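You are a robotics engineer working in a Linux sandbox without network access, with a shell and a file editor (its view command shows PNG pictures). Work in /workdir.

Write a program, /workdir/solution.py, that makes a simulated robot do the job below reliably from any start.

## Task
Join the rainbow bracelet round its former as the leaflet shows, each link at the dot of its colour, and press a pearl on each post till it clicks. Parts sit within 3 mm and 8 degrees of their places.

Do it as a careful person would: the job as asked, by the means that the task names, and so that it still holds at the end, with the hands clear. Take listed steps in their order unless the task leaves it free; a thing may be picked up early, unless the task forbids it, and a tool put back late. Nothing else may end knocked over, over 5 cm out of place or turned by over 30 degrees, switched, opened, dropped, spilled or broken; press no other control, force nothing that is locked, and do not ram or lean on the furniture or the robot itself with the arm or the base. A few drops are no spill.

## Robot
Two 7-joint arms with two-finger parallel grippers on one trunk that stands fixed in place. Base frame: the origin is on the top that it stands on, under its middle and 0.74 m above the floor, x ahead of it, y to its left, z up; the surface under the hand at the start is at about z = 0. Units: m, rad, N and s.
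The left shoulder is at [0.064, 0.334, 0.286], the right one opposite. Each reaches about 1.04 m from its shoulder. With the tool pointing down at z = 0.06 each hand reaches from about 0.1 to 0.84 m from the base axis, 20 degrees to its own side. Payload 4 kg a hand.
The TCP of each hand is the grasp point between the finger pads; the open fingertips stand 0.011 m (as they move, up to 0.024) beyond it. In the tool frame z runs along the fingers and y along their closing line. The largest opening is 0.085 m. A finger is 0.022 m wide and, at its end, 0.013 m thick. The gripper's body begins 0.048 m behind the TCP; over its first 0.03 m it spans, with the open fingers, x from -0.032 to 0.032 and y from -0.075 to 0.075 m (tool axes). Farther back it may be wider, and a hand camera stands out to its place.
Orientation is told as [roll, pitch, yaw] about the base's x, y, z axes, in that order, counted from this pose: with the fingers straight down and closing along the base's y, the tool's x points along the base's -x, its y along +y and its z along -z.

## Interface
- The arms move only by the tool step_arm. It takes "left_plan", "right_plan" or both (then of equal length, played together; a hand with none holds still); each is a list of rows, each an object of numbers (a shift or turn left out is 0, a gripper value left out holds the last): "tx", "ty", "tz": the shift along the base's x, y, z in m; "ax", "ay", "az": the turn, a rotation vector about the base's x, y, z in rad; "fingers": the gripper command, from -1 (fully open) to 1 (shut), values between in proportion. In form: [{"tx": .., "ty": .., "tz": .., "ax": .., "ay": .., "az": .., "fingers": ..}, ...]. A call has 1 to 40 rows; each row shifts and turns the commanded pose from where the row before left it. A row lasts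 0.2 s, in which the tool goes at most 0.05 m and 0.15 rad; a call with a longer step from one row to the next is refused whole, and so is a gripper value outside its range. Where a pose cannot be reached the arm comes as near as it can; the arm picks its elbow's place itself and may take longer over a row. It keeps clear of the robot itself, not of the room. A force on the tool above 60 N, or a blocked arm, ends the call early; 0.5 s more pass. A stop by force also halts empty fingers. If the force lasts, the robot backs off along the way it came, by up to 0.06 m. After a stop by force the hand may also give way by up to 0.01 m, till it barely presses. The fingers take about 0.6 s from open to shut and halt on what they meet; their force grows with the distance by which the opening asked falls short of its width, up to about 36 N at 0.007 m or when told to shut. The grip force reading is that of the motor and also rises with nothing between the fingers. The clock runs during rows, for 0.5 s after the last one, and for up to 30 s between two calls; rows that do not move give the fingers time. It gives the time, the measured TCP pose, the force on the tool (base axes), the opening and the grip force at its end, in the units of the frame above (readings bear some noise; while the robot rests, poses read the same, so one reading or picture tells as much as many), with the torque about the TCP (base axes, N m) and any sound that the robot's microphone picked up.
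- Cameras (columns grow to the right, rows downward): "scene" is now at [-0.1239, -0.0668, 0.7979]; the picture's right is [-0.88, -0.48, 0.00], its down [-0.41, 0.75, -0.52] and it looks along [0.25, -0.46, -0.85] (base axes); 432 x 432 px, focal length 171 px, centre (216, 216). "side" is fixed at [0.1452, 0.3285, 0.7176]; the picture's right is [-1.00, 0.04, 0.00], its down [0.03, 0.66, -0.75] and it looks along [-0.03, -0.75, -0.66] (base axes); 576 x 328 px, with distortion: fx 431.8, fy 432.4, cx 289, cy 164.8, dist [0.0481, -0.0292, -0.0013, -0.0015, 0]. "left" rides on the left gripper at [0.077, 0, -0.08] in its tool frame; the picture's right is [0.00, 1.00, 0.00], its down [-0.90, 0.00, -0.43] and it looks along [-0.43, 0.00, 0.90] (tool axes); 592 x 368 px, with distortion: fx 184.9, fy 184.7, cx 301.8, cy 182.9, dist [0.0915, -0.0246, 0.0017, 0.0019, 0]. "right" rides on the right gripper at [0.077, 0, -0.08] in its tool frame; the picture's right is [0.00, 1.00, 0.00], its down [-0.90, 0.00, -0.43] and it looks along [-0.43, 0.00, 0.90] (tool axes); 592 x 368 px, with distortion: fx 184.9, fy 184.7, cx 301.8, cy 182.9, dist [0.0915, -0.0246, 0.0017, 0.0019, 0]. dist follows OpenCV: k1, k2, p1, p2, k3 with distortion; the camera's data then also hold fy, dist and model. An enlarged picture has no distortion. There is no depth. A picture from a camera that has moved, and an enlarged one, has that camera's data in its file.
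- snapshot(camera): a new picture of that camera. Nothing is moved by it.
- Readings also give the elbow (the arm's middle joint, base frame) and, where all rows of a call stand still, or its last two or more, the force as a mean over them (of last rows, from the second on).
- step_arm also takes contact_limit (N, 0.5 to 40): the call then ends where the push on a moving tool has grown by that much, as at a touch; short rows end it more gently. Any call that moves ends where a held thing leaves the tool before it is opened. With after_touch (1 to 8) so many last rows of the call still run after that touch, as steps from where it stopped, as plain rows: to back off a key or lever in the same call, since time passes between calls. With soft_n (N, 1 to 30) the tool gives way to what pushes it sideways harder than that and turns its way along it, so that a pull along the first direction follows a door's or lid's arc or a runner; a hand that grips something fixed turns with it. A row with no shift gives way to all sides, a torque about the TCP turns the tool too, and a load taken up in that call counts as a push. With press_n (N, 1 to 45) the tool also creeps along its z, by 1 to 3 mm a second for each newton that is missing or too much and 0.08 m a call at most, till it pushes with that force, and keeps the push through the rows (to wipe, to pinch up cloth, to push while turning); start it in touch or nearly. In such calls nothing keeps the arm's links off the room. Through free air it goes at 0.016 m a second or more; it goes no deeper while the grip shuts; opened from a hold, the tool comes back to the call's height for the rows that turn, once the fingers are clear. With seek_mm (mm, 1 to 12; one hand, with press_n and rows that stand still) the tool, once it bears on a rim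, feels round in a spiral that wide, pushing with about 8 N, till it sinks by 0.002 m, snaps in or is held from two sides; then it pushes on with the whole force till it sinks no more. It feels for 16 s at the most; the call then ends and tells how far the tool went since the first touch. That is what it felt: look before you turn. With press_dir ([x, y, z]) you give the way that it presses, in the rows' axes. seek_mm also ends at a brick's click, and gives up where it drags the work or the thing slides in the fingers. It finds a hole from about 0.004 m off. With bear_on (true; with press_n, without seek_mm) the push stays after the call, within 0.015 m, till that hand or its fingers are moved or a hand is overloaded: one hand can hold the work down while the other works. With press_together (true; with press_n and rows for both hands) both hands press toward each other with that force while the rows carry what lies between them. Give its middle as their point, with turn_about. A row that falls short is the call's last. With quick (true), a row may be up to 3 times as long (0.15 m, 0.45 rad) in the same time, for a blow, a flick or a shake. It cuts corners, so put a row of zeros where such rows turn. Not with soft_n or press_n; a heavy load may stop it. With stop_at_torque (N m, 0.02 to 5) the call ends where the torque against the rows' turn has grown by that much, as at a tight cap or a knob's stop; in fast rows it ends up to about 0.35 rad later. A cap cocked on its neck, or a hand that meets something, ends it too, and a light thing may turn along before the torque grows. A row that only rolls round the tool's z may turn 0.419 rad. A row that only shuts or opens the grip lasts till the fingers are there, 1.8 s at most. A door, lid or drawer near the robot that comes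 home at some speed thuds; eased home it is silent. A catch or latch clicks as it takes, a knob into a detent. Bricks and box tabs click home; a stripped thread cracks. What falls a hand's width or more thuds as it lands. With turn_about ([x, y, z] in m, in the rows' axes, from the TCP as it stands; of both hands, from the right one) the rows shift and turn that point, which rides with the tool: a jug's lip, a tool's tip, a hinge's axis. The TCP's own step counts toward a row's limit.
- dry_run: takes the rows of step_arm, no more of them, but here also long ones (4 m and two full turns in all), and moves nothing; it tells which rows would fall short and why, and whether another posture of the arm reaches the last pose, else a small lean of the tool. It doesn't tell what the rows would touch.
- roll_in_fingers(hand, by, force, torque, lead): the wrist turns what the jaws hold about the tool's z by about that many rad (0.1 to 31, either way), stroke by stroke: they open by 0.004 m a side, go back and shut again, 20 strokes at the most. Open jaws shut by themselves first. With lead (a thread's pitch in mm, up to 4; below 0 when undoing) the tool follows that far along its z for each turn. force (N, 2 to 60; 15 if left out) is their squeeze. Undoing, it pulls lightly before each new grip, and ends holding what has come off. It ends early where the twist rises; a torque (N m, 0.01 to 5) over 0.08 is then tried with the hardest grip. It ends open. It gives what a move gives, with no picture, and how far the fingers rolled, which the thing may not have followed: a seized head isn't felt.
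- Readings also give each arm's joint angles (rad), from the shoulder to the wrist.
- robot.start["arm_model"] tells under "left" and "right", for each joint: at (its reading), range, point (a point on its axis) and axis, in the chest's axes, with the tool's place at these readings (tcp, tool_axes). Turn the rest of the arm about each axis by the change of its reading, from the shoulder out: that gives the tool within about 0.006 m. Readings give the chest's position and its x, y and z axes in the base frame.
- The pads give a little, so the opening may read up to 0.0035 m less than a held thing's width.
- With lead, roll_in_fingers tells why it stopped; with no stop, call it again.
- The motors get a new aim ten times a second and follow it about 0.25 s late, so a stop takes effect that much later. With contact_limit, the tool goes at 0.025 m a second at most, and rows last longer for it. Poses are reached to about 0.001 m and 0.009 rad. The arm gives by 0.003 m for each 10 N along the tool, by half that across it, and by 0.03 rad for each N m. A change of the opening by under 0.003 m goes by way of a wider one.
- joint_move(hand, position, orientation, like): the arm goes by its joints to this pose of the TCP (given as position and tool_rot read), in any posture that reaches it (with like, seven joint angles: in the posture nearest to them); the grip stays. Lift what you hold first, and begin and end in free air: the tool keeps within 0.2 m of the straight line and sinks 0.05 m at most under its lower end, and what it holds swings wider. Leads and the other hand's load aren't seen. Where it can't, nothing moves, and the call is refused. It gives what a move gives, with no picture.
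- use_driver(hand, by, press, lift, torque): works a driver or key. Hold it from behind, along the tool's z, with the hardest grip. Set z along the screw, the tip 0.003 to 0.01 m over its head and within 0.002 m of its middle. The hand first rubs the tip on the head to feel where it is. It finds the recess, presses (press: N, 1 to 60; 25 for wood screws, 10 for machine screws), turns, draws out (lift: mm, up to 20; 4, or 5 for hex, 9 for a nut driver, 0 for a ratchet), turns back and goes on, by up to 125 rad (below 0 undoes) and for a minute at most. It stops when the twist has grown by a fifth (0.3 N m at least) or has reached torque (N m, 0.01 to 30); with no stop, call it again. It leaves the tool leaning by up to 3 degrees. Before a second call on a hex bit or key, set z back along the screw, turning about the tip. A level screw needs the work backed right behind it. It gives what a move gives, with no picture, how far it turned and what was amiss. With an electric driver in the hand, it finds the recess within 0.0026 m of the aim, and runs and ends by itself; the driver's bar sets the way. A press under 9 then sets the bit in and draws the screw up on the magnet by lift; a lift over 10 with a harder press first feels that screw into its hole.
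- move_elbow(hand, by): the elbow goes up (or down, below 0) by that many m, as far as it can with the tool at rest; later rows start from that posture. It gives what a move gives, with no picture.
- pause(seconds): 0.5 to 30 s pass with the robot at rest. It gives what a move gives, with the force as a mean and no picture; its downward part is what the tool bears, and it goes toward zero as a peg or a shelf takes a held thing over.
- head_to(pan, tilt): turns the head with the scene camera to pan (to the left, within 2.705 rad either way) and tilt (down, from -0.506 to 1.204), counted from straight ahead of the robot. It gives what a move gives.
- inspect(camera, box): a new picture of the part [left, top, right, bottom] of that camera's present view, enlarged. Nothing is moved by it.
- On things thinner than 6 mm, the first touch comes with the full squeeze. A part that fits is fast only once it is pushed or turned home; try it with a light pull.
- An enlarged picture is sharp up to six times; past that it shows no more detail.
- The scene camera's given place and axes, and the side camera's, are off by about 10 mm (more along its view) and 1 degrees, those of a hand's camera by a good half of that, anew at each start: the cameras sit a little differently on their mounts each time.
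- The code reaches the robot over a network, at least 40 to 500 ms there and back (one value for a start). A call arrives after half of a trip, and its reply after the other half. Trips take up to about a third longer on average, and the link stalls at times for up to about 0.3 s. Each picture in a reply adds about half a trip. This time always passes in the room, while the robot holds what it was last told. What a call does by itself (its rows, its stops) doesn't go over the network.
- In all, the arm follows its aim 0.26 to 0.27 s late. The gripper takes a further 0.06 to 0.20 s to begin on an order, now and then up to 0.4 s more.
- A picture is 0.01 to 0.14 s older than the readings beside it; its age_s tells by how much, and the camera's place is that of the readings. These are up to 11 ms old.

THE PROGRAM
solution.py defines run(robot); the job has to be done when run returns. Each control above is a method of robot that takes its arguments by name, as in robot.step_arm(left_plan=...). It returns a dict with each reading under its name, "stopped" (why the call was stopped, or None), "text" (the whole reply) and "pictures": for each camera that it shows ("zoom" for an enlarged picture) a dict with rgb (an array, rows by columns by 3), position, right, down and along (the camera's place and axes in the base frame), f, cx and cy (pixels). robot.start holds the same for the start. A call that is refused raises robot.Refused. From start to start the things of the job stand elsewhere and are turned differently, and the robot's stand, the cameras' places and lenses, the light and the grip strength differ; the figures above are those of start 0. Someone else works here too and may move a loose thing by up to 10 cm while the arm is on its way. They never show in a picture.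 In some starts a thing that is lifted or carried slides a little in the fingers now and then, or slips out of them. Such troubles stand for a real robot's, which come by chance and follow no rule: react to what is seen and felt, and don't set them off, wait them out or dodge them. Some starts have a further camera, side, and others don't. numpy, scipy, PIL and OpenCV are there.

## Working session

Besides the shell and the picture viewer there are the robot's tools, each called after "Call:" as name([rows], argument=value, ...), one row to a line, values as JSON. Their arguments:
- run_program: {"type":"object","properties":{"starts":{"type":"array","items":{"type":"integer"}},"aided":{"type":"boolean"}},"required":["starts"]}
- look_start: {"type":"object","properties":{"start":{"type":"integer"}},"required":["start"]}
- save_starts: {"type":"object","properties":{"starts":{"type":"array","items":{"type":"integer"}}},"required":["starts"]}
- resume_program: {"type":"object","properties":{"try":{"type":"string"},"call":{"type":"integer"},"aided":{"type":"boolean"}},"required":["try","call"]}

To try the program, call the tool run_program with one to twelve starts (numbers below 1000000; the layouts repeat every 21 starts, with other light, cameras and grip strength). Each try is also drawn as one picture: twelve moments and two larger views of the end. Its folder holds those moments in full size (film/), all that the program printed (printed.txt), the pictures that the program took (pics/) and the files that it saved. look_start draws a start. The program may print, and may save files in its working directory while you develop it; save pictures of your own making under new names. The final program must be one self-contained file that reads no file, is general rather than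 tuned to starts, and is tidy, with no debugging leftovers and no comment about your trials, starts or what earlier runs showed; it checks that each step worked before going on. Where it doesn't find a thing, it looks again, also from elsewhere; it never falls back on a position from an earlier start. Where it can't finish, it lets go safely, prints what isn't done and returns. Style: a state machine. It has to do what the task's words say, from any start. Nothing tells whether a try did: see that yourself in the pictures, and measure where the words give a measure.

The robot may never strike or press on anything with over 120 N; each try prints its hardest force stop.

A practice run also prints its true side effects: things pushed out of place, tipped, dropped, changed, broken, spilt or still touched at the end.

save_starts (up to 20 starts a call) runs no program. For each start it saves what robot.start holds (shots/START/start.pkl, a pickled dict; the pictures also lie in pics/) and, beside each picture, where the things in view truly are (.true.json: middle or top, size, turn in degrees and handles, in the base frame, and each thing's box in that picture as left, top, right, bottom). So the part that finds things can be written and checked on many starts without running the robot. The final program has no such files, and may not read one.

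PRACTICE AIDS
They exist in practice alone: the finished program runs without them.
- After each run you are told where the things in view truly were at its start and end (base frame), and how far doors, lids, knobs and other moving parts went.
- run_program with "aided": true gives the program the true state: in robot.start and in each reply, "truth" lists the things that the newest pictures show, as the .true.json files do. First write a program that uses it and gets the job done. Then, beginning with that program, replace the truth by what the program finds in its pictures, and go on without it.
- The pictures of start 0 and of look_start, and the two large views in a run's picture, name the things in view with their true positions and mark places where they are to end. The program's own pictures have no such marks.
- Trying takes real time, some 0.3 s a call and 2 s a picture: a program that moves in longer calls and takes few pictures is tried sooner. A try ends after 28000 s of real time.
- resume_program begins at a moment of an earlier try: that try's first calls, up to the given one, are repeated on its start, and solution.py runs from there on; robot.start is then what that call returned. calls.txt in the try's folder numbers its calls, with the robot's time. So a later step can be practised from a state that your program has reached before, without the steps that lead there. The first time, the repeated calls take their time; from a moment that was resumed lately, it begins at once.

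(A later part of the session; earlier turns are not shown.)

View /workdir/my/a.png

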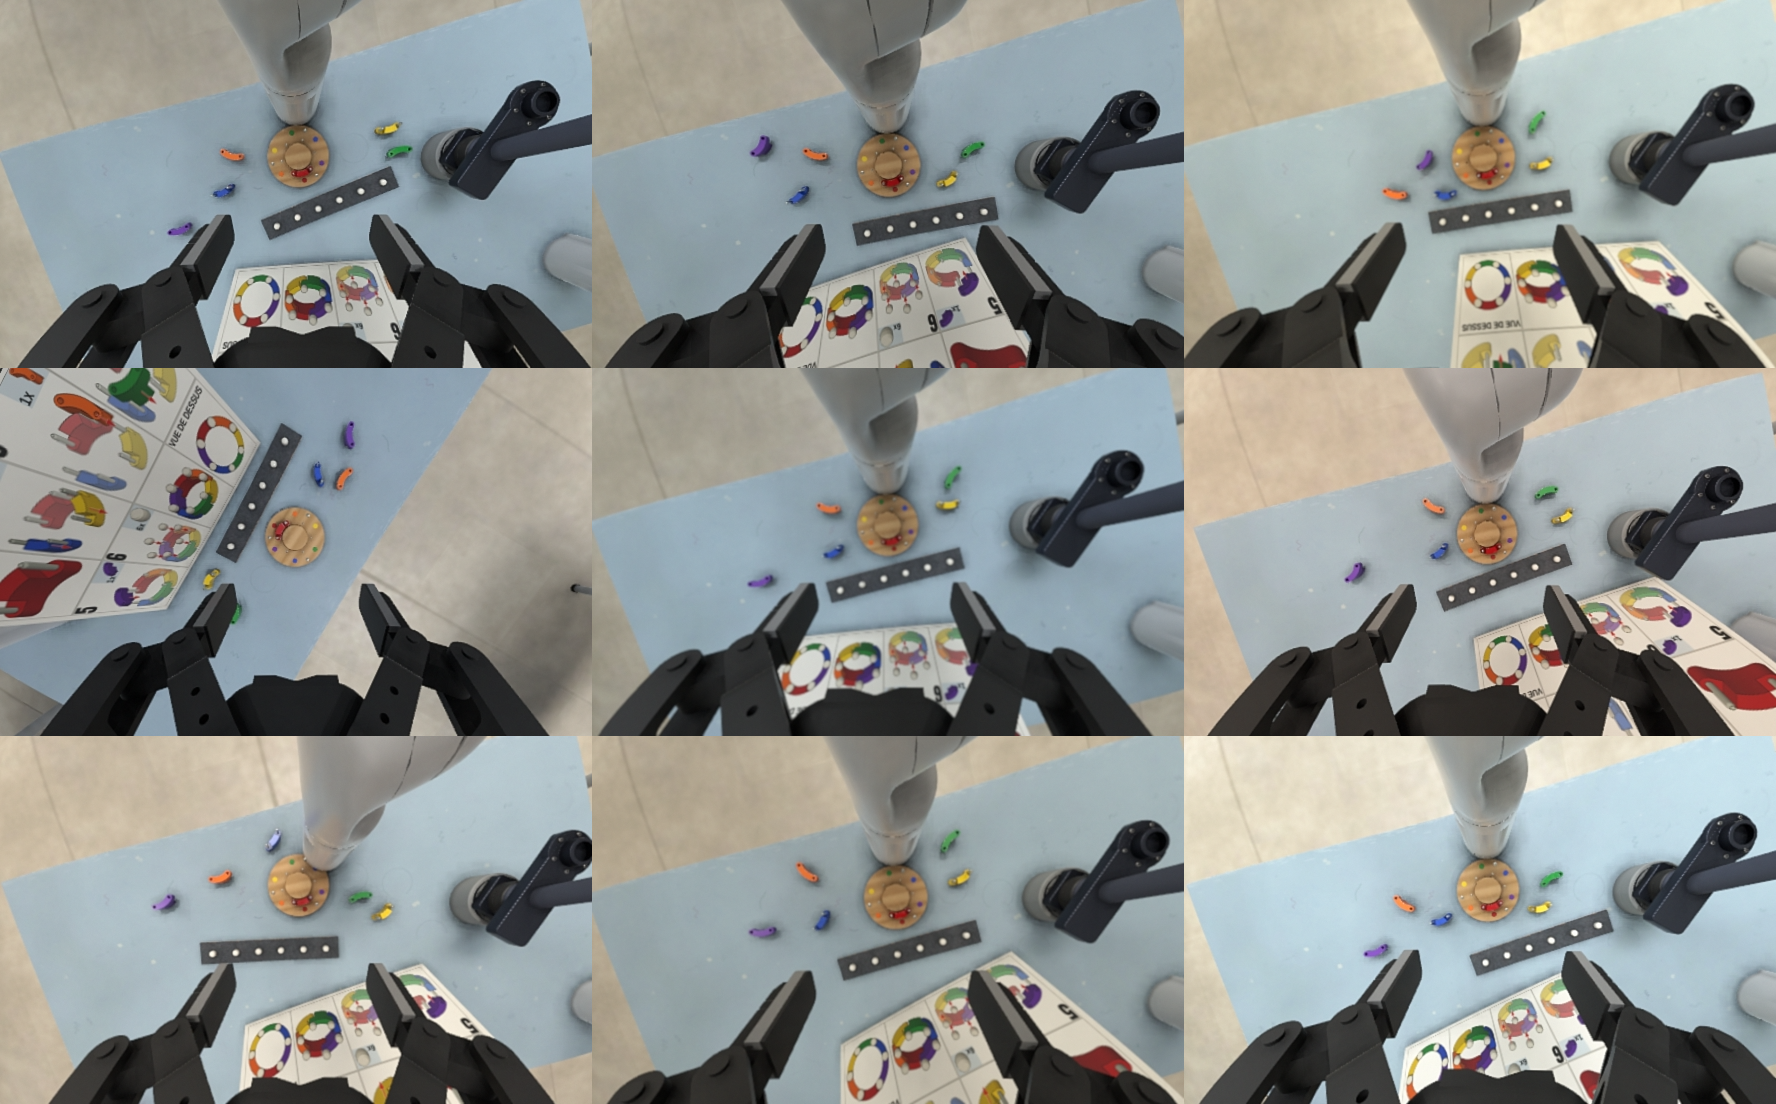

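```bash
cd /workdir && wc -l dev/src/*.py && ls dev runs | head -120
```

```text
  280 dev/src/10_base.py
  232 dev/src/20_vision.py
   71 dev/src/25_arm.py
  172 dev/src/30_hand.py
   96 dev/src/40_scene.py
  181 dev/src/50_planner.py
 1032 total
dev:
__pycache__
build.py
cal1.py
cal8.pkl
cal8b.pkl
cols.py
core.py
data.py
diag.py
diag2.py
dims.py
dims2.py
exp.py
ko.py
lay.py
lib.py
mont.py
plantest.py
src
t1.py
t2.py
t3.py
t4.py
t5.py
viz.py

runs:
002_start1
003_start1
005_start1
006_start8
007_start8
008_start1
009_start1
010_start8
011_start8
012_start8
013_start8
014_start8
015_start8
016_start8
017_start8
018_start12
019_start23
019_start24
019_start27
019_start29
019_start30
019_start32
019_start33
019_start36
019_start38
019_start40
```

```bash
cd /workdir && cat dev/src/10_base.py
```

```text
"""Builds the rainbow bracelet on its former and caps each post with a pearl.

The job is a state machine (class Job). One hand does the work, the other is parked. The hand's
camera is calibrated on the former's dots. Every part is located by fitting its shape to the
edges in enlarged pictures: before the pick, again in the fingers, and once more where it was put.
"""
import contextlib
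import functools
import itertools
from collections import namedtuple

import cv2
import numpy as np
from scipy.optimize import least_squares
from scipy.spatial.transform import Rotation

MM = 0.001
DEG = np.pi / 180
UP = np.array([0.0, 0.0, 1.0])

# The kit. Seen from above, the colours run clockwise round the former.
RING_COLOURS = ("red", "orange", "yellow", "green", "blue", "purple")
POST_COLOURS = ("red", "yellow", "blue")
LEAFLET_ORDER = ("blue", "yellow", "orange", "green", "purple")
RING_RADIUS = 36 * MM
CHORD_RADIUS = RING_RADIUS * np.cos(30 * DEG)
DOT_RING, DOT_RADIUS = 52 * MM, 5.5 * MM
DISC_RADIUS, DISC_HEIGHT = 66 * MM, 12.3 * MM
BOSS_RADIUS, BOSS_HEIGHT = 27.5 * MM, 6 * MM
PIN_HEIGHT = 3 * MM
LINK_HALF_WIDTH, LINK_HEIGHT, TAB_HEIGHT, BODY_ANGLE = 5.95 * MM, 20.7 * MM, 10.5 * MM, 18 * DEG
POST_RADIUS, POST_TIP_RADIUS, POST_HEIGHT, HOLE_RADIUS = 2.5 * MM, 1.5 * MM, 29 * MM, 3 * MM
PEARL_RADIUS, PEARL_HEIGHT, PEARL_SEAT_HEIGHT = 6.66 * MM, 11.3 * MM, 21.3 * MM
BRACELET_TOP = DISC_HEIGHT + PEARL_SEAT_HEIGHT + PEARL_HEIGHT
FELT_HEIGHT = 5 * MM
LEAFLET_WIDTH, LEAFLET_HEIGHT, LEAFLET_DEPTH, LEAFLET_LEAN = 0.42, 0.265, 0.195, 27 * DEG

# Colour: first hue, last hue (degrees), least saturation.
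HUES = {"red": (340, 9, 0.42), "orange": (10, 25, 0.56), "yellow": (39, 62, 0.40), "green": (95, 165, 0.27),
        "blue": (216, 242, 0.36), "purple": (248, 300, 0.26), "wood": (20, 40, 0.32)}


# ---------------------------------------------------------------- poses (4 x 4 matrices)

def rotation(vector):
    return Rotation.from_rotvec(vector).as_matrix()


def pose(position=(0, 0, 0), axes=np.eye(3)):
    matrix = np.eye(4)
    matrix[:3, :3], matrix[:3, 3] = axes, position
    return matrix


def shift(x=0.0, y=0.0, z=0.0):
    return pose((x, y, z))


def turn(x=0.0, y=0.0, z=0.0):
    return pose(axes=rotation([x, y, z]))


def inverse(matrix):
    return pose(-matrix[:3, :3].T @ matrix[:3, 3], matrix[:3, :3].T)


def apply(matrix, points):
    return np.asarray(points) @ matrix[:3, :3].T + matrix[:3, 3]


def carried(matrices, points):
    """The points under each of many poses."""
    return points @ matrices[:, :3, :3].transpose(0, 2, 1) + matrices[:, None, :3, 3]


def difference(start, end):
    """The shift and the rotation vector that lead from one pose to another, in base axes."""
    return end[:3, 3] - start[:3, 3], Rotation.from_matrix(end[:3, :3] @ start[:3, :3].T).as_rotvec()


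def interpolate(start, end, length, angle):
    """Poses after start up to end, at most that length and angle apart."""
    move, spin = difference(start, end)
    count = int(max(1, np.ceil(norm(move) / length), np.ceil(norm(spin) / angle)))
    return [pose(start[:3, 3] + move * k / count, rotation(spin * k / count) @ start[:3, :3])
            for k in range(1, count + 1)]


def norm(vectors):
    return np.linalg.norm(vectors, axis=-1)


def unit(vectors):
    return vectors / (norm(vectors)[..., None] + 1e-12)


def polar(radius, angle, z=0.0):
    radius, angle, z = np.broadcast_arrays(radius, angle, z)
    return np.stack([radius * np.cos(angle), radius * np.sin(angle), z], -1)


def bearing(vector):
    return np.arctan2(vector[1], vector[0])


def wrap(angle):
    return (angle + np.pi) % (2 * np.pi) - np.pi


def tilt(matrix):
    return np.arccos(np.clip(matrix[2, 2], -1, 1))


def prism_distance(flat, z, bottom, top):
    """Signed distance to an upright prism, given the signed distance to its ground plan."""
    tall = np.maximum(bottom - z, z - top)
    return np.hypot(np.maximum(flat, 0), np.maximum(tall, 0)) + np.minimum(np.maximum(flat, tall), 0)


def cylinder_distance(points, centre, radius, bottom, top):
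    return prism_distance(norm(points[..., :2] - centre[:2]) - radius, points[..., 2], bottom, top)


def box_distance(points, centre, half_sizes):
    excess = np.abs(points - centre) - half_sizes
    return norm(np.maximum(excess, 0)) + np.minimum(excess.max(-1), 0)


def capsule_distance(points, start, end, radius):
    along = np.clip((points - start) @ (end - start) / ((end - start) @ (end - start)), 0, 1)
    return norm(points - start - along[..., None] * (end - start)) - radius


# ---------------------------------------------------------------- shapes of the parts

# A way to hold a part: the closing line, the point held, the width there, how far the fingers' lowest corner
# stays over the foot of the upright part (None: only for a part that has fallen over), how much less good it
# is than the best grip, and by how many mm the fingers may be set aside and higher.
Grip = namedtuple("Grip", "axis point width low cost variants")
CENTRED, SHIFTED = ((0, 0), (0, 2)), ((0, 0), (0, 2), (3.5, 0), (-3.5, 0))


class LinkShape:
    """An arc of the ring. Origin: at its foot, midway between its posts or holes; x points outward."""

    middle = np.array([2.4 * MM, 0, LINK_HEIGHT / 2])
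    arc_centre = np.array([-CHORD_RADIUS, 0, 0])
    joints = np.array([[0, -RING_RADIUS / 2, 0], [0, RING_RADIUS / 2, 0]])

    def __init__(self, has_posts):
        self.has_posts = has_posts
        self.tab = (0.0, TAB_HEIGHT) if has_posts else (TAB_HEIGHT, LINK_HEIGHT)
        self.radii = (RING_RADIUS - LINK_HALF_WIDTH, RING_RADIUS + LINK_HALF_WIDTH)
        self.fixed_curves = self._fixed_curves()
        self.pieces = self._convex_pieces()
        self.corners = np.concatenate(self.pieces)
        self.radius = norm(self.corners - self.middle).max()
        length = RING_RADIUS + 2 * LINK_HALF_WIDTH
        across = Grip([1, 0, 0], [3.6 * MM, 0, LINK_HEIGHT], 14.4 * MM, 8.5 * MM, 0.5 * has_posts, CENTRED)
        by_posts = Grip([0, 1, 0], [0, 0, 21 * MM], RING_RADIUS + 2 * POST_RADIUS, 13 * MM, 0.0, SHIFTED)
        by_low_ends = Grip([0, 1, 0], [0, 0, 7 * MM], length, None, 0.0, SHIFTED)
        by_high_ends = Grip([0, 1, 0], [0, 0, 17 * MM], length, 10.5 * MM, 0.0, SHIFTED)
        self.grips = [across, by_posts, by_low_ends] if has_posts else [across, by_high_ends]

    def _on_arc(self, radius, angle, z):
        return self.arc_centre + polar(radius, angle, z)

    def _fixed_curves(self):
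        curves = [self._on_arc(radius, np.linspace(-BODY_ANGLE, BODY_ANGLE, 15), z)
                  for radius in self.radii for z in (0, LINK_HEIGHT)]
        step_end = LINK_HEIGHT if self.has_posts else 0.0
        for side, joint in zip((-1, 1), self.joints):
            for z in self.tab:
                curves += [self._on_arc(radius, side * np.linspace(BODY_ANGLE, 30 * DEG, 7), z) for radius in self.radii]
                curves.append(joint + polar(LINK_HALF_WIDTH, side * np.linspace(30, 210, 17) * DEG, z))
            curves += [self._on_arc(np.linspace(*self.radii, 9), side * BODY_ANGLE, z) for z in (step_end, TAB_HEIGHT)]
            curves += [self._on_arc(radius, side * BODY_ANGLE, np.linspace(step_end, TAB_HEIGHT, 9)) for radius in self.radii]
            if not self.has_posts:
                curves += [joint + polar(HOLE_RADIUS, np.linspace(0, 2 * np.pi, 21), z) for z in self.tab]
        return curves

    def _convex_pieces(self):
        def sector(first, last, heights):
            return np.array([self._on_arc(r, a, z) for r in self.radii for a in (first, last) for z in heights])

        cuts = np.linspace(-BODY_ANGLE, BODY_ANGLE, 4)
        pieces = [sector(a, b, (0, LINK_HEIGHT)) for a, b in zip(cuts, cuts[1:])]
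        for side, joint in zip((-1, 1), self.joints):
            end = [joint + polar(LINK_HALF_WIDTH, side * np.linspace(30, 210, 7) * DEG, z) for z in self.tab]
            pieces.append(np.concatenate([sector(side * BODY_ANGLE, side * 30 * DEG, self.tab)] + end))
            if self.has_posts:
                pieces.append(np.concatenate([joint + polar(POST_RADIUS, np.arange(8) * 45 * DEG, z)
                                              for z in (TAB_HEIGHT, POST_HEIGHT)]))
        return pieces

    @property
    def coloured_pieces(self):
        return [piece for piece in self.pieces if piece[:, 2].max() <= LINK_HEIGHT]

    def distance(self, points):
        x, y, z = points[..., 0], np.abs(points[..., 1]), points[..., 2]
        radius, angle = np.hypot(x + CHORD_RADIUS, y), np.arctan2(y, x + CHORD_RADIUS)
        band, from_joint = np.abs(radius - RING_RADIUS) - LINK_HALF_WIDTH, np.hypot(x, y - RING_RADIUS / 2)
        tabs = prism_distance(np.where(angle < 30 * DEG, band, from_joint - LINK_HALF_WIDTH), z, *self.tab)
        body = prism_distance(np.maximum(band, (angle - BODY_ANGLE) * radius), z, 0, LINK_HEIGHT)
        if self.has_posts:
            return np.minimum(np.minimum(tabs, body), prism_distance(from_joint - POST_RADIUS, z, 0, POST_HEIGHT - MM))
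        return np.maximum(np.minimum(tabs, body), HOLE_RADIUS - from_joint)

    def contour(self, eye):
        """The edges seen from eye: points, tangents, and which of them border on the link's colour."""
        curves, steel = list(self.fixed_curves), []
        for joint in self.joints:
            heading, reach = bearing(eye - joint), max(norm((eye - joint)[:2]), 7 * MM)
            for side in (-1, 1):
                graze = heading + side * np.arccos(LINK_HALF_WIDTH / reach)
                if wrap(graze * np.sign(joint[1]) - 120 * DEG) ** 2 < (90 * DEG) ** 2:
                    curves.append(joint + polar(LINK_HALF_WIDTH, graze, np.linspace(*self.tab, 9)))
                if self.has_posts:
                    graze = heading + side * np.arccos(POST_RADIUS / reach)
                    steel.append(joint + polar(POST_RADIUS, graze, np.linspace(TAB_HEIGHT, POST_HEIGHT - MM, 13)))
            if self.has_posts:
                steel.append(joint + polar(POST_TIP_RADIUS, np.linspace(0, 2 * np.pi, 11), POST_HEIGHT))
        points = np.concatenate([(c[1:] + c[:-1]) / 2 for c in curves + steel])
        tangents = unit(np.concatenate([c[1:] - c[:-1] for c in curves + steel]))
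        coloured = np.arange(len(points)) < sum(len(c) - 1 for c in curves)
        sight = points[:, None] + unit(eye - points)[:, None] * (np.geomspace(0.6, 50, 24) * MM)[:, None]
        seen = self.distance(sight).min(1) > -0.15 * MM
        return points[seen], tangents[seen], coloured[seen]


class PearlShape:
    """A rounded barrel with its hole below. Origin: the middle of its foot."""

    middle = np.array([0, 0, PEARL_HEIGHT / 2])
    profile = np.array([[4.68, 0], [5.6, 0.7], [6.2, 1.6], [6.56, 3], [6.66, 5], [6.61, 7], [6.4, 8.2], [5.95, 9.2],
                        [5.2, 10.1], [4.27, 10.7], [2.54, 11.15], [0, 11.3]]) * MM
    radius = 8 * MM
    grips = [Grip([0, 1, 0], [0, 0, 6 * MM], 2 * PEARL_RADIUS, 1.8 * MM, 0.0, ((0, 0), (0, 1.2), (2, 0), (-2, 0)))]

    def __init__(self):
        self.corners = np.concatenate([polar(r, np.arange(12) * 30 * DEG, z) for r, z in self.profile])

    def distance(self, points):
        rounding = 2.5 * MM
        return cylinder_distance(points, np.zeros(2), PEARL_RADIUS - rounding, rounding, PEARL_HEIGHT - rounding) - rounding

    def contour(self, eye):
        sight = unit(eye - self.middle)
        across = unit(np.cross(sight, UP + [1e-3, 0, 0]))
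        angles = np.arange(60)[:, None] * 6 * DEG
        normals = np.cos(angles) * across + np.sin(angles) * np.cross(sight, across)
        support = np.stack([norm(normals[:, :2]), normals[:, 2]], 1) @ self.profile.T
        radius, z = self.profile[support.argmax(1)].T
        points = polar(radius, np.arctan2(normals[:, 1], normals[:, 0]), z)
        return points, np.cross(normals, sight), np.zeros(len(points), bool)


POST_LINK, HOLE_LINK, PEARL = LinkShape(True), LinkShape(False), PearlShape()


def shape_of(kind):
    return PEARL if kind == "pearl" else POST_LINK if kind in POST_COLOURS else HOLE_LINK


def dot_places(former):
    return apply(former, polar(DOT_RING, -60 * DEG * np.arange(6)))


def seat_of(former, colour):
    return former @ turn(z=-60 * DEG * RING_COLOURS.index(colour)) @ shift(x=CHORD_RADIUS)


def pearl_seats(former):
    return [former @ pose(polar(RING_RADIUS, (30 - 60 * post) * DEG, PEARL_SEAT_HEIGHT)) for post in range(6)]


def resting(shape, place, floor):
    """The pose, moved up or down so that the part stands on a floor of that height."""
    return shift(z=floor - apply(place, shape.corners)[:, 2].min()) @ place
```

```bash
cd /workdir && cat dev/src/20_vision.py
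```

```text
# ---------------------------------------------------------------- pictures

class View:
    """A picture with its camera. The mount (shift, rotation vector) corrects the camera's told pose."""

    def __init__(self, picture, mount=np.zeros(6)):
        self.rgb = np.ascontiguousarray(picture["rgb"])
        self.height, self.width = self.rgb.shape[:2]
        left, _, right = np.linalg.svd(np.array([picture["right"], picture["down"], picture["along"]]).T)
        self.told = pose(picture["position"], left @ right)
        self.focal = np.array([picture["f"], picture.get("fy") or picture["f"]])
        self.centre = np.array([picture["cx"], picture["cy"]]) - 0.5
        self.distortion = np.zeros(5) if picture.get("dist") is None else np.array(picture["dist"], float)
        self._hsv = self._gradients = None
        self.tool, self.covered = None, lambda points, eye: np.zeros(len(points), bool)
        self.remount(mount)

    def remount(self, mount):
        self.camera = self.told @ pose(mount[:3], rotation(mount[3:]))
        self.eye = self.camera[:3, 3]

    def project(self, points):
        """Pixels of points; those behind the camera land far outside the picture."""
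        local = (np.asarray(points) - self.eye) @ self.camera[:3, :3]
        ahead = local[..., 2] > 0.3 * norm(local)
        depth = np.where(ahead, local[..., 2], 1.0)
        x, y = local[..., 0] / depth, local[..., 1] / depth
        if self.distortion.any():
            k1, k2, p1, p2, k3 = self.distortion
            r2 = x * x + y * y
            ahead = ahead & (r2 < 4.0)
            gain = 1 + r2 * (k1 + r2 * (k2 + r2 * k3))
            x, y = x * gain + 2 * p1 * x * y + p2 * (r2 + 2 * x * x), y * gain + p1 * (r2 + 2 * y * y) + 2 * p2 * x * y
        return np.where(ahead[..., None], np.stack([x, y], -1) * self.focal + self.centre, -1e4)

    def rays(self, pixels):
        flat = (np.asarray(pixels, float).reshape(-1, 1, 2) - self.centre) / self.focal
        flat = cv2.undistortPoints(flat, np.eye(3), self.distortion).reshape(np.shape(pixels))
        return unit(np.concatenate([flat, np.ones_like(flat[..., :1])], -1)) @ self.camera[:3, :3].T

    def on_plane(self, pixels, z):
        rays = self.rays(pixels)
        return self.eye + rays * ((z - self.eye[2]) / np.minimum(rays[..., 2], -0.02))[..., None]

    def pixels_per_metre(self, point):
        return self.focal[0] / max((point - self.eye) @ self.camera[:3, 2], 0.02)

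    def box_round(self, point, span):
        """The part of the picture round a point that shows about span metres from top to bottom."""
        size = np.array([self.width, self.height])
        half = size / 2 * np.clip(span * self.pixels_per_metre(point) / self.height, 1 / 6, 1)
        centre = np.clip(self.project(point), half, size - half)
        return np.round(np.r_[centre - half, centre + half]).astype(int).tolist()

    def contains(self, pixels, border=2):
        return ((pixels >= border) & (pixels < np.array([self.width, self.height]) - 1 - border)).all(-1)

    @staticmethod
    def sample(image, pixels):
        pixels = np.asarray(pixels, np.float32)
        if pixels.ndim == 2:
            return View.sample(image, pixels[None])[0]
        return cv2.remap(image, pixels[..., 0], pixels[..., 1], cv2.INTER_LINEAR)

    @property
    def hsv(self):
        if self._hsv is None:
            self._hsv = cv2.cvtColor(cv2.GaussianBlur(self.rgb.astype(np.float32) / 255, (0, 0), 0.6), cv2.COLOR_RGB2HSV)
        return self._hsv

    def mask(self, colour):
        first, last, saturation = HUES[colour]
        hue, sat, value = cv2.split(self.hsv)
        return (((hue - first) % 360 <= (last - first) % 360) & (sat > saturation) & (sat * value > 0.06)).astype(np.uint8)

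    def edges(self, pixels, normals, reach):
        """Along each normal: the offsets tried, and the strength (0 to 1) of a like-directed edge at each."""
        if self._gradients is None:
            image = cv2.GaussianBlur(np.log(self.rgb.astype(np.float32) + 40), (0, 0), 1.0)
            self._gradients = [cv2.Sobel(image, cv2.CV_32F, dx, 1 - dx, scale=1 / 8) for dx in (1, 0)]
        step = 0.5
        offsets = np.arange(-np.ceil(reach / step) - 1, np.ceil(reach / step) + 2) * step
        places = pixels[:, None] + normals[:, None] * offsets[:, None]
        gx, gy = (cv2.remap(g, *places.astype(np.float32).transpose(2, 0, 1), cv2.INTER_CUBIC) for g in self._gradients)
        nx, ny = normals.T[:, :, None, None]
        across, along = norm(gx * nx + gy * ny), norm(gy * nx - gx * ny)
        before, here, after = across[:, :-2], across[:, 1:-1], across[:, 2:]
        peak = (here > before) & (here >= after)
        fine = np.where(peak, 0.5 * (before - after) / np.minimum(before - 2 * here + after, -1e-9), 0)
        aligned = (here ** 2 / (here ** 2 + along[:, 1:-1] ** 2 + 1e-12)) ** 3
        return offsets[1:-1] + step * fine, peak * aligned * here ** 2 / (here ** 2 + 0.045 ** 2), places[:, 1:-1]


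def match_edges(view, points, tangents, spread, allowed=None):
    """For model edge points: their pixels, normals, the offset to the nearest edge seen, and its weight."""
    pixels = view.project(points)
    direction = view.project(points + 0.1 * MM * tangents) - pixels
    normals = unit(direction[:, ::-1] * [1, -1])
    offsets, strength, places = view.edges(pixels, normals, 2.5 * spread)
    if allowed is not None:
        strength = strength * allowed(places)
    likelihood = strength * np.exp(-0.5 * (offsets / spread) ** 2)
    total = likelihood.sum(1)
    sharp = likelihood ** 2
    usable = view.contains(pixels) & (norm(direction) > 0.02 * MM * view.pixels_per_metre(points.mean(0)))
    return pixels, normals, (sharp * offsets).sum(1) / (sharp.sum(1) + 1e-12), usable * total / (total + 0.25), usable


Fit = namedtuple("Fit", "pose score")


def fit_shape(views, kind, start, freedom, spreads=(1.5, 1.0, 0.7, 0.5, 0.35, 0.25, 0.18, 0.18), hidden=None, axes=None):
    """Fit a part's edges to the pictures.

    freedom: how far the part may be from start, as three shifts and three turns along axes (base axes
    if left out). hidden(points, eye) tells which points something else covers. The score is the share
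    of the part's edges that are seen where the fitted pose puts them.
    """
    shape, current, axes = shape_of(kind), start.copy(), np.eye(3) if axes is None else axes
    stiffness = np.diag(1 / np.asarray(freedom, float)) @ np.kron(np.eye(2), axes.T)
    nearby = [None if kind == "pearl" else cv2.dilate(view.mask(kind), np.ones((7, 7), np.uint8)).astype(np.float32)
              for view in views]
    score = 0.0
    for spread in spreads:
        outlines = []
        for view in views:
            points, tangents, coloured = shape.contour(apply(inverse(current), view.eye))
            keep = np.ones(len(points), bool) if hidden is None else ~hidden(apply(current, points), view.eye)
            outlines.append((points[keep], tangents[keep], coloured[keep]))
        for _ in range(2):
            middle = apply(current, shape.middle)
            drift = np.r_[middle - apply(start, shape.middle), difference(start, current)[1]]
            rows, wanted, found, sought = [stiffness], [-stiffness @ drift], 0.0, 0
            for view, near, (points, tangents, coloured) in zip(views, nearby, outlines):
                if len(points) < 6:
                    continue
                points = apply(current, points)
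                width = max(spread * MM * view.pixels_per_metre(middle), 0.9)
                allowed = None if near is None else (
                    lambda places: np.where(coloured[:, None], 0.15 + 0.85 * View.sample(near, places), 1.0))
                pixels, normals, offsets, weights, usable = match_edges(view, points, tangents @ current[:3, :3].T, width, allowed)
                slope = np.stack([((view.project(points + 0.1 * MM * axis) - pixels) * normals).sum(1)
                                  for axis in np.eye(3)], 1) / (0.1 * MM)
                scale = np.sqrt(weights) / (1.5 * width)
                rows.append(np.hstack([slope, np.cross(points - middle, slope)]) * scale[:, None])
                wanted.append(offsets * scale)
                found, sought = found + weights.sum() / 0.8, sought + usable.sum()
            step = np.linalg.lstsq(np.vstack(rows), np.concatenate(wanted), rcond=None)[0]
            current = shift(*(middle + step[:3])) @ turn(*step[3:]) @ shift(*-middle) @ current
            score = found / max(sought, 20)
    return Fit(current, score)


def silhouette(view, pieces, part_pose):
    image = np.zeros((view.height, view.width), np.uint8)
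    pixels = np.round(view.project(apply(part_pose, np.concatenate(pieces))) * 4).astype(np.int32)
    for corners in np.split(pixels, np.cumsum([len(piece) for piece in pieces])[:-1]):
        cv2.fillConvexPoly(image, cv2.convexHull(corners), 1, shift=2)
    return image


def blobs(mask, least=3):
    """Connected patches of a mask: centre, area and the patch's own mask."""
    count, labels, stats, centres = cv2.connectedComponentsWithStats(mask)
    return [(centres[k], stats[k, cv2.CC_STAT_AREA], labels == k) for k in range(1, count)
            if stats[k, cv2.CC_STAT_AREA] >= least]


def plane_area(view, pixel, z):
    """The area of the level plane z that one pixel covers."""
    a, b, c = view.on_plane(pixel + np.array([[0, 0], [1, 0], [0, 1]]), z)
    return norm(np.cross(b - a, c - a))


# ---------------------------------------------------------------- the former

def find_former(view, z=DISC_HEIGHT):
    """The former's pose from its coloured dots, with the pixels of those seen; None if it isn't seen."""
    spots = []
    for index, colour in enumerate(RING_COLOURS):
        for centre, area, _ in blobs(view.mask(colour), 6):
            if 0.4 < area * plane_area(view, centre, z) / (np.pi * DOT_RADIUS ** 2) < 1.7:
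                spots.append((index, centre, view.on_plane(centre, z)))
    wood, best, best_count = view.mask("wood").astype(np.float32), None, 2
    model = dot_places(np.eye(4))
    for (i, _, a), (j, _, b) in itertools.combinations(spots, 2):
        if i == j or abs(norm(b - a) / norm(model[j] - model[i]) - 1) > 0.15:
            continue
        guess = turn(z=bearing(b - a) - bearing(model[j] - model[i]))
        guess[:3, 3] = (a + b) / 2 - apply(guess, (model[i] + model[j]) / 2)
        places = dot_places(guess)
        seen = {k: centre for k, centre, place in spots if norm(place - places[k]) < 7 * MM}
        face = apply(guess, polar(DOT_RING, (30 + 60 * np.arange(6)) * DEG + 12 * DEG))
        if len(seen) > best_count and View.sample(wood, view.project(np.vstack([face, guess[:3, 3]]))).mean() > 0.4:
            best, best_count = (guess, seen), len(seen)
    return best


def calibrate(sightings, former):
    """The camera's mount and the former's pose from (view, dots seen) pairs, and the misfit in pixels."""
    def unpack(x):
        for view, _ in sightings:
            view.remount(x[:6])
        return pose(x[6:9], rotation([0, 0, x[9]]))

    def prior(x):
        return 0.3 * np.r_[x[:3] / (6 * MM), x[3:6] / (0.7 * DEG), (x[8] - DISC_HEIGHT) / (3 * MM)]

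    def centre_misfit(x):
        places = dot_places(unpack(x))
        return np.concatenate([view.project(places[k]) - pixel for view, dots in sightings for k, pixel in dots.items()] + [prior(x)])

    def rim_misfit(x, targets):
        points = apply(unpack(x), rims)
        return np.concatenate([((view.project(points) - pixels) * normals).sum(1) * weights
                               for (view, _), (pixels, normals, weights) in zip(sightings, targets)] + [prior(x)])

    angles = np.arange(24) * 15 * DEG
    rims = (dot_places(np.eye(4))[:, None] + polar(DOT_RADIUS, angles)).reshape(-1, 3)
    tangents = np.tile(polar(1.0, angles + 90 * DEG), (6, 1))
    x = np.r_[np.zeros(6), former[:3, 3], bearing(former[:3, 0])]
    x = least_squares(centre_misfit, x, loss="soft_l1", f_scale=0.5, x_scale=0.01).x
    for spread in (2.0, 1.2):
        former, targets = unpack(x), []
        for view, dots in sightings:
            pixels, normals, offsets, weights, _ = match_edges(view, apply(former, rims), tangents @ former[:3, :3].T, spread)
            targets.append((pixels + normals * offsets[:, None], normals, (weights > 0.4) & np.repeat([k in dots for k in range(6)], 24)))
        solution = least_squares(rim_misfit, x, args=(targets,), loss="cauchy", f_scale=0.4, x_scale=0.01)
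        x = solution.x
    return x[:6], unpack(x), np.median(np.abs(solution.fun[solution.fun != 0]))
```

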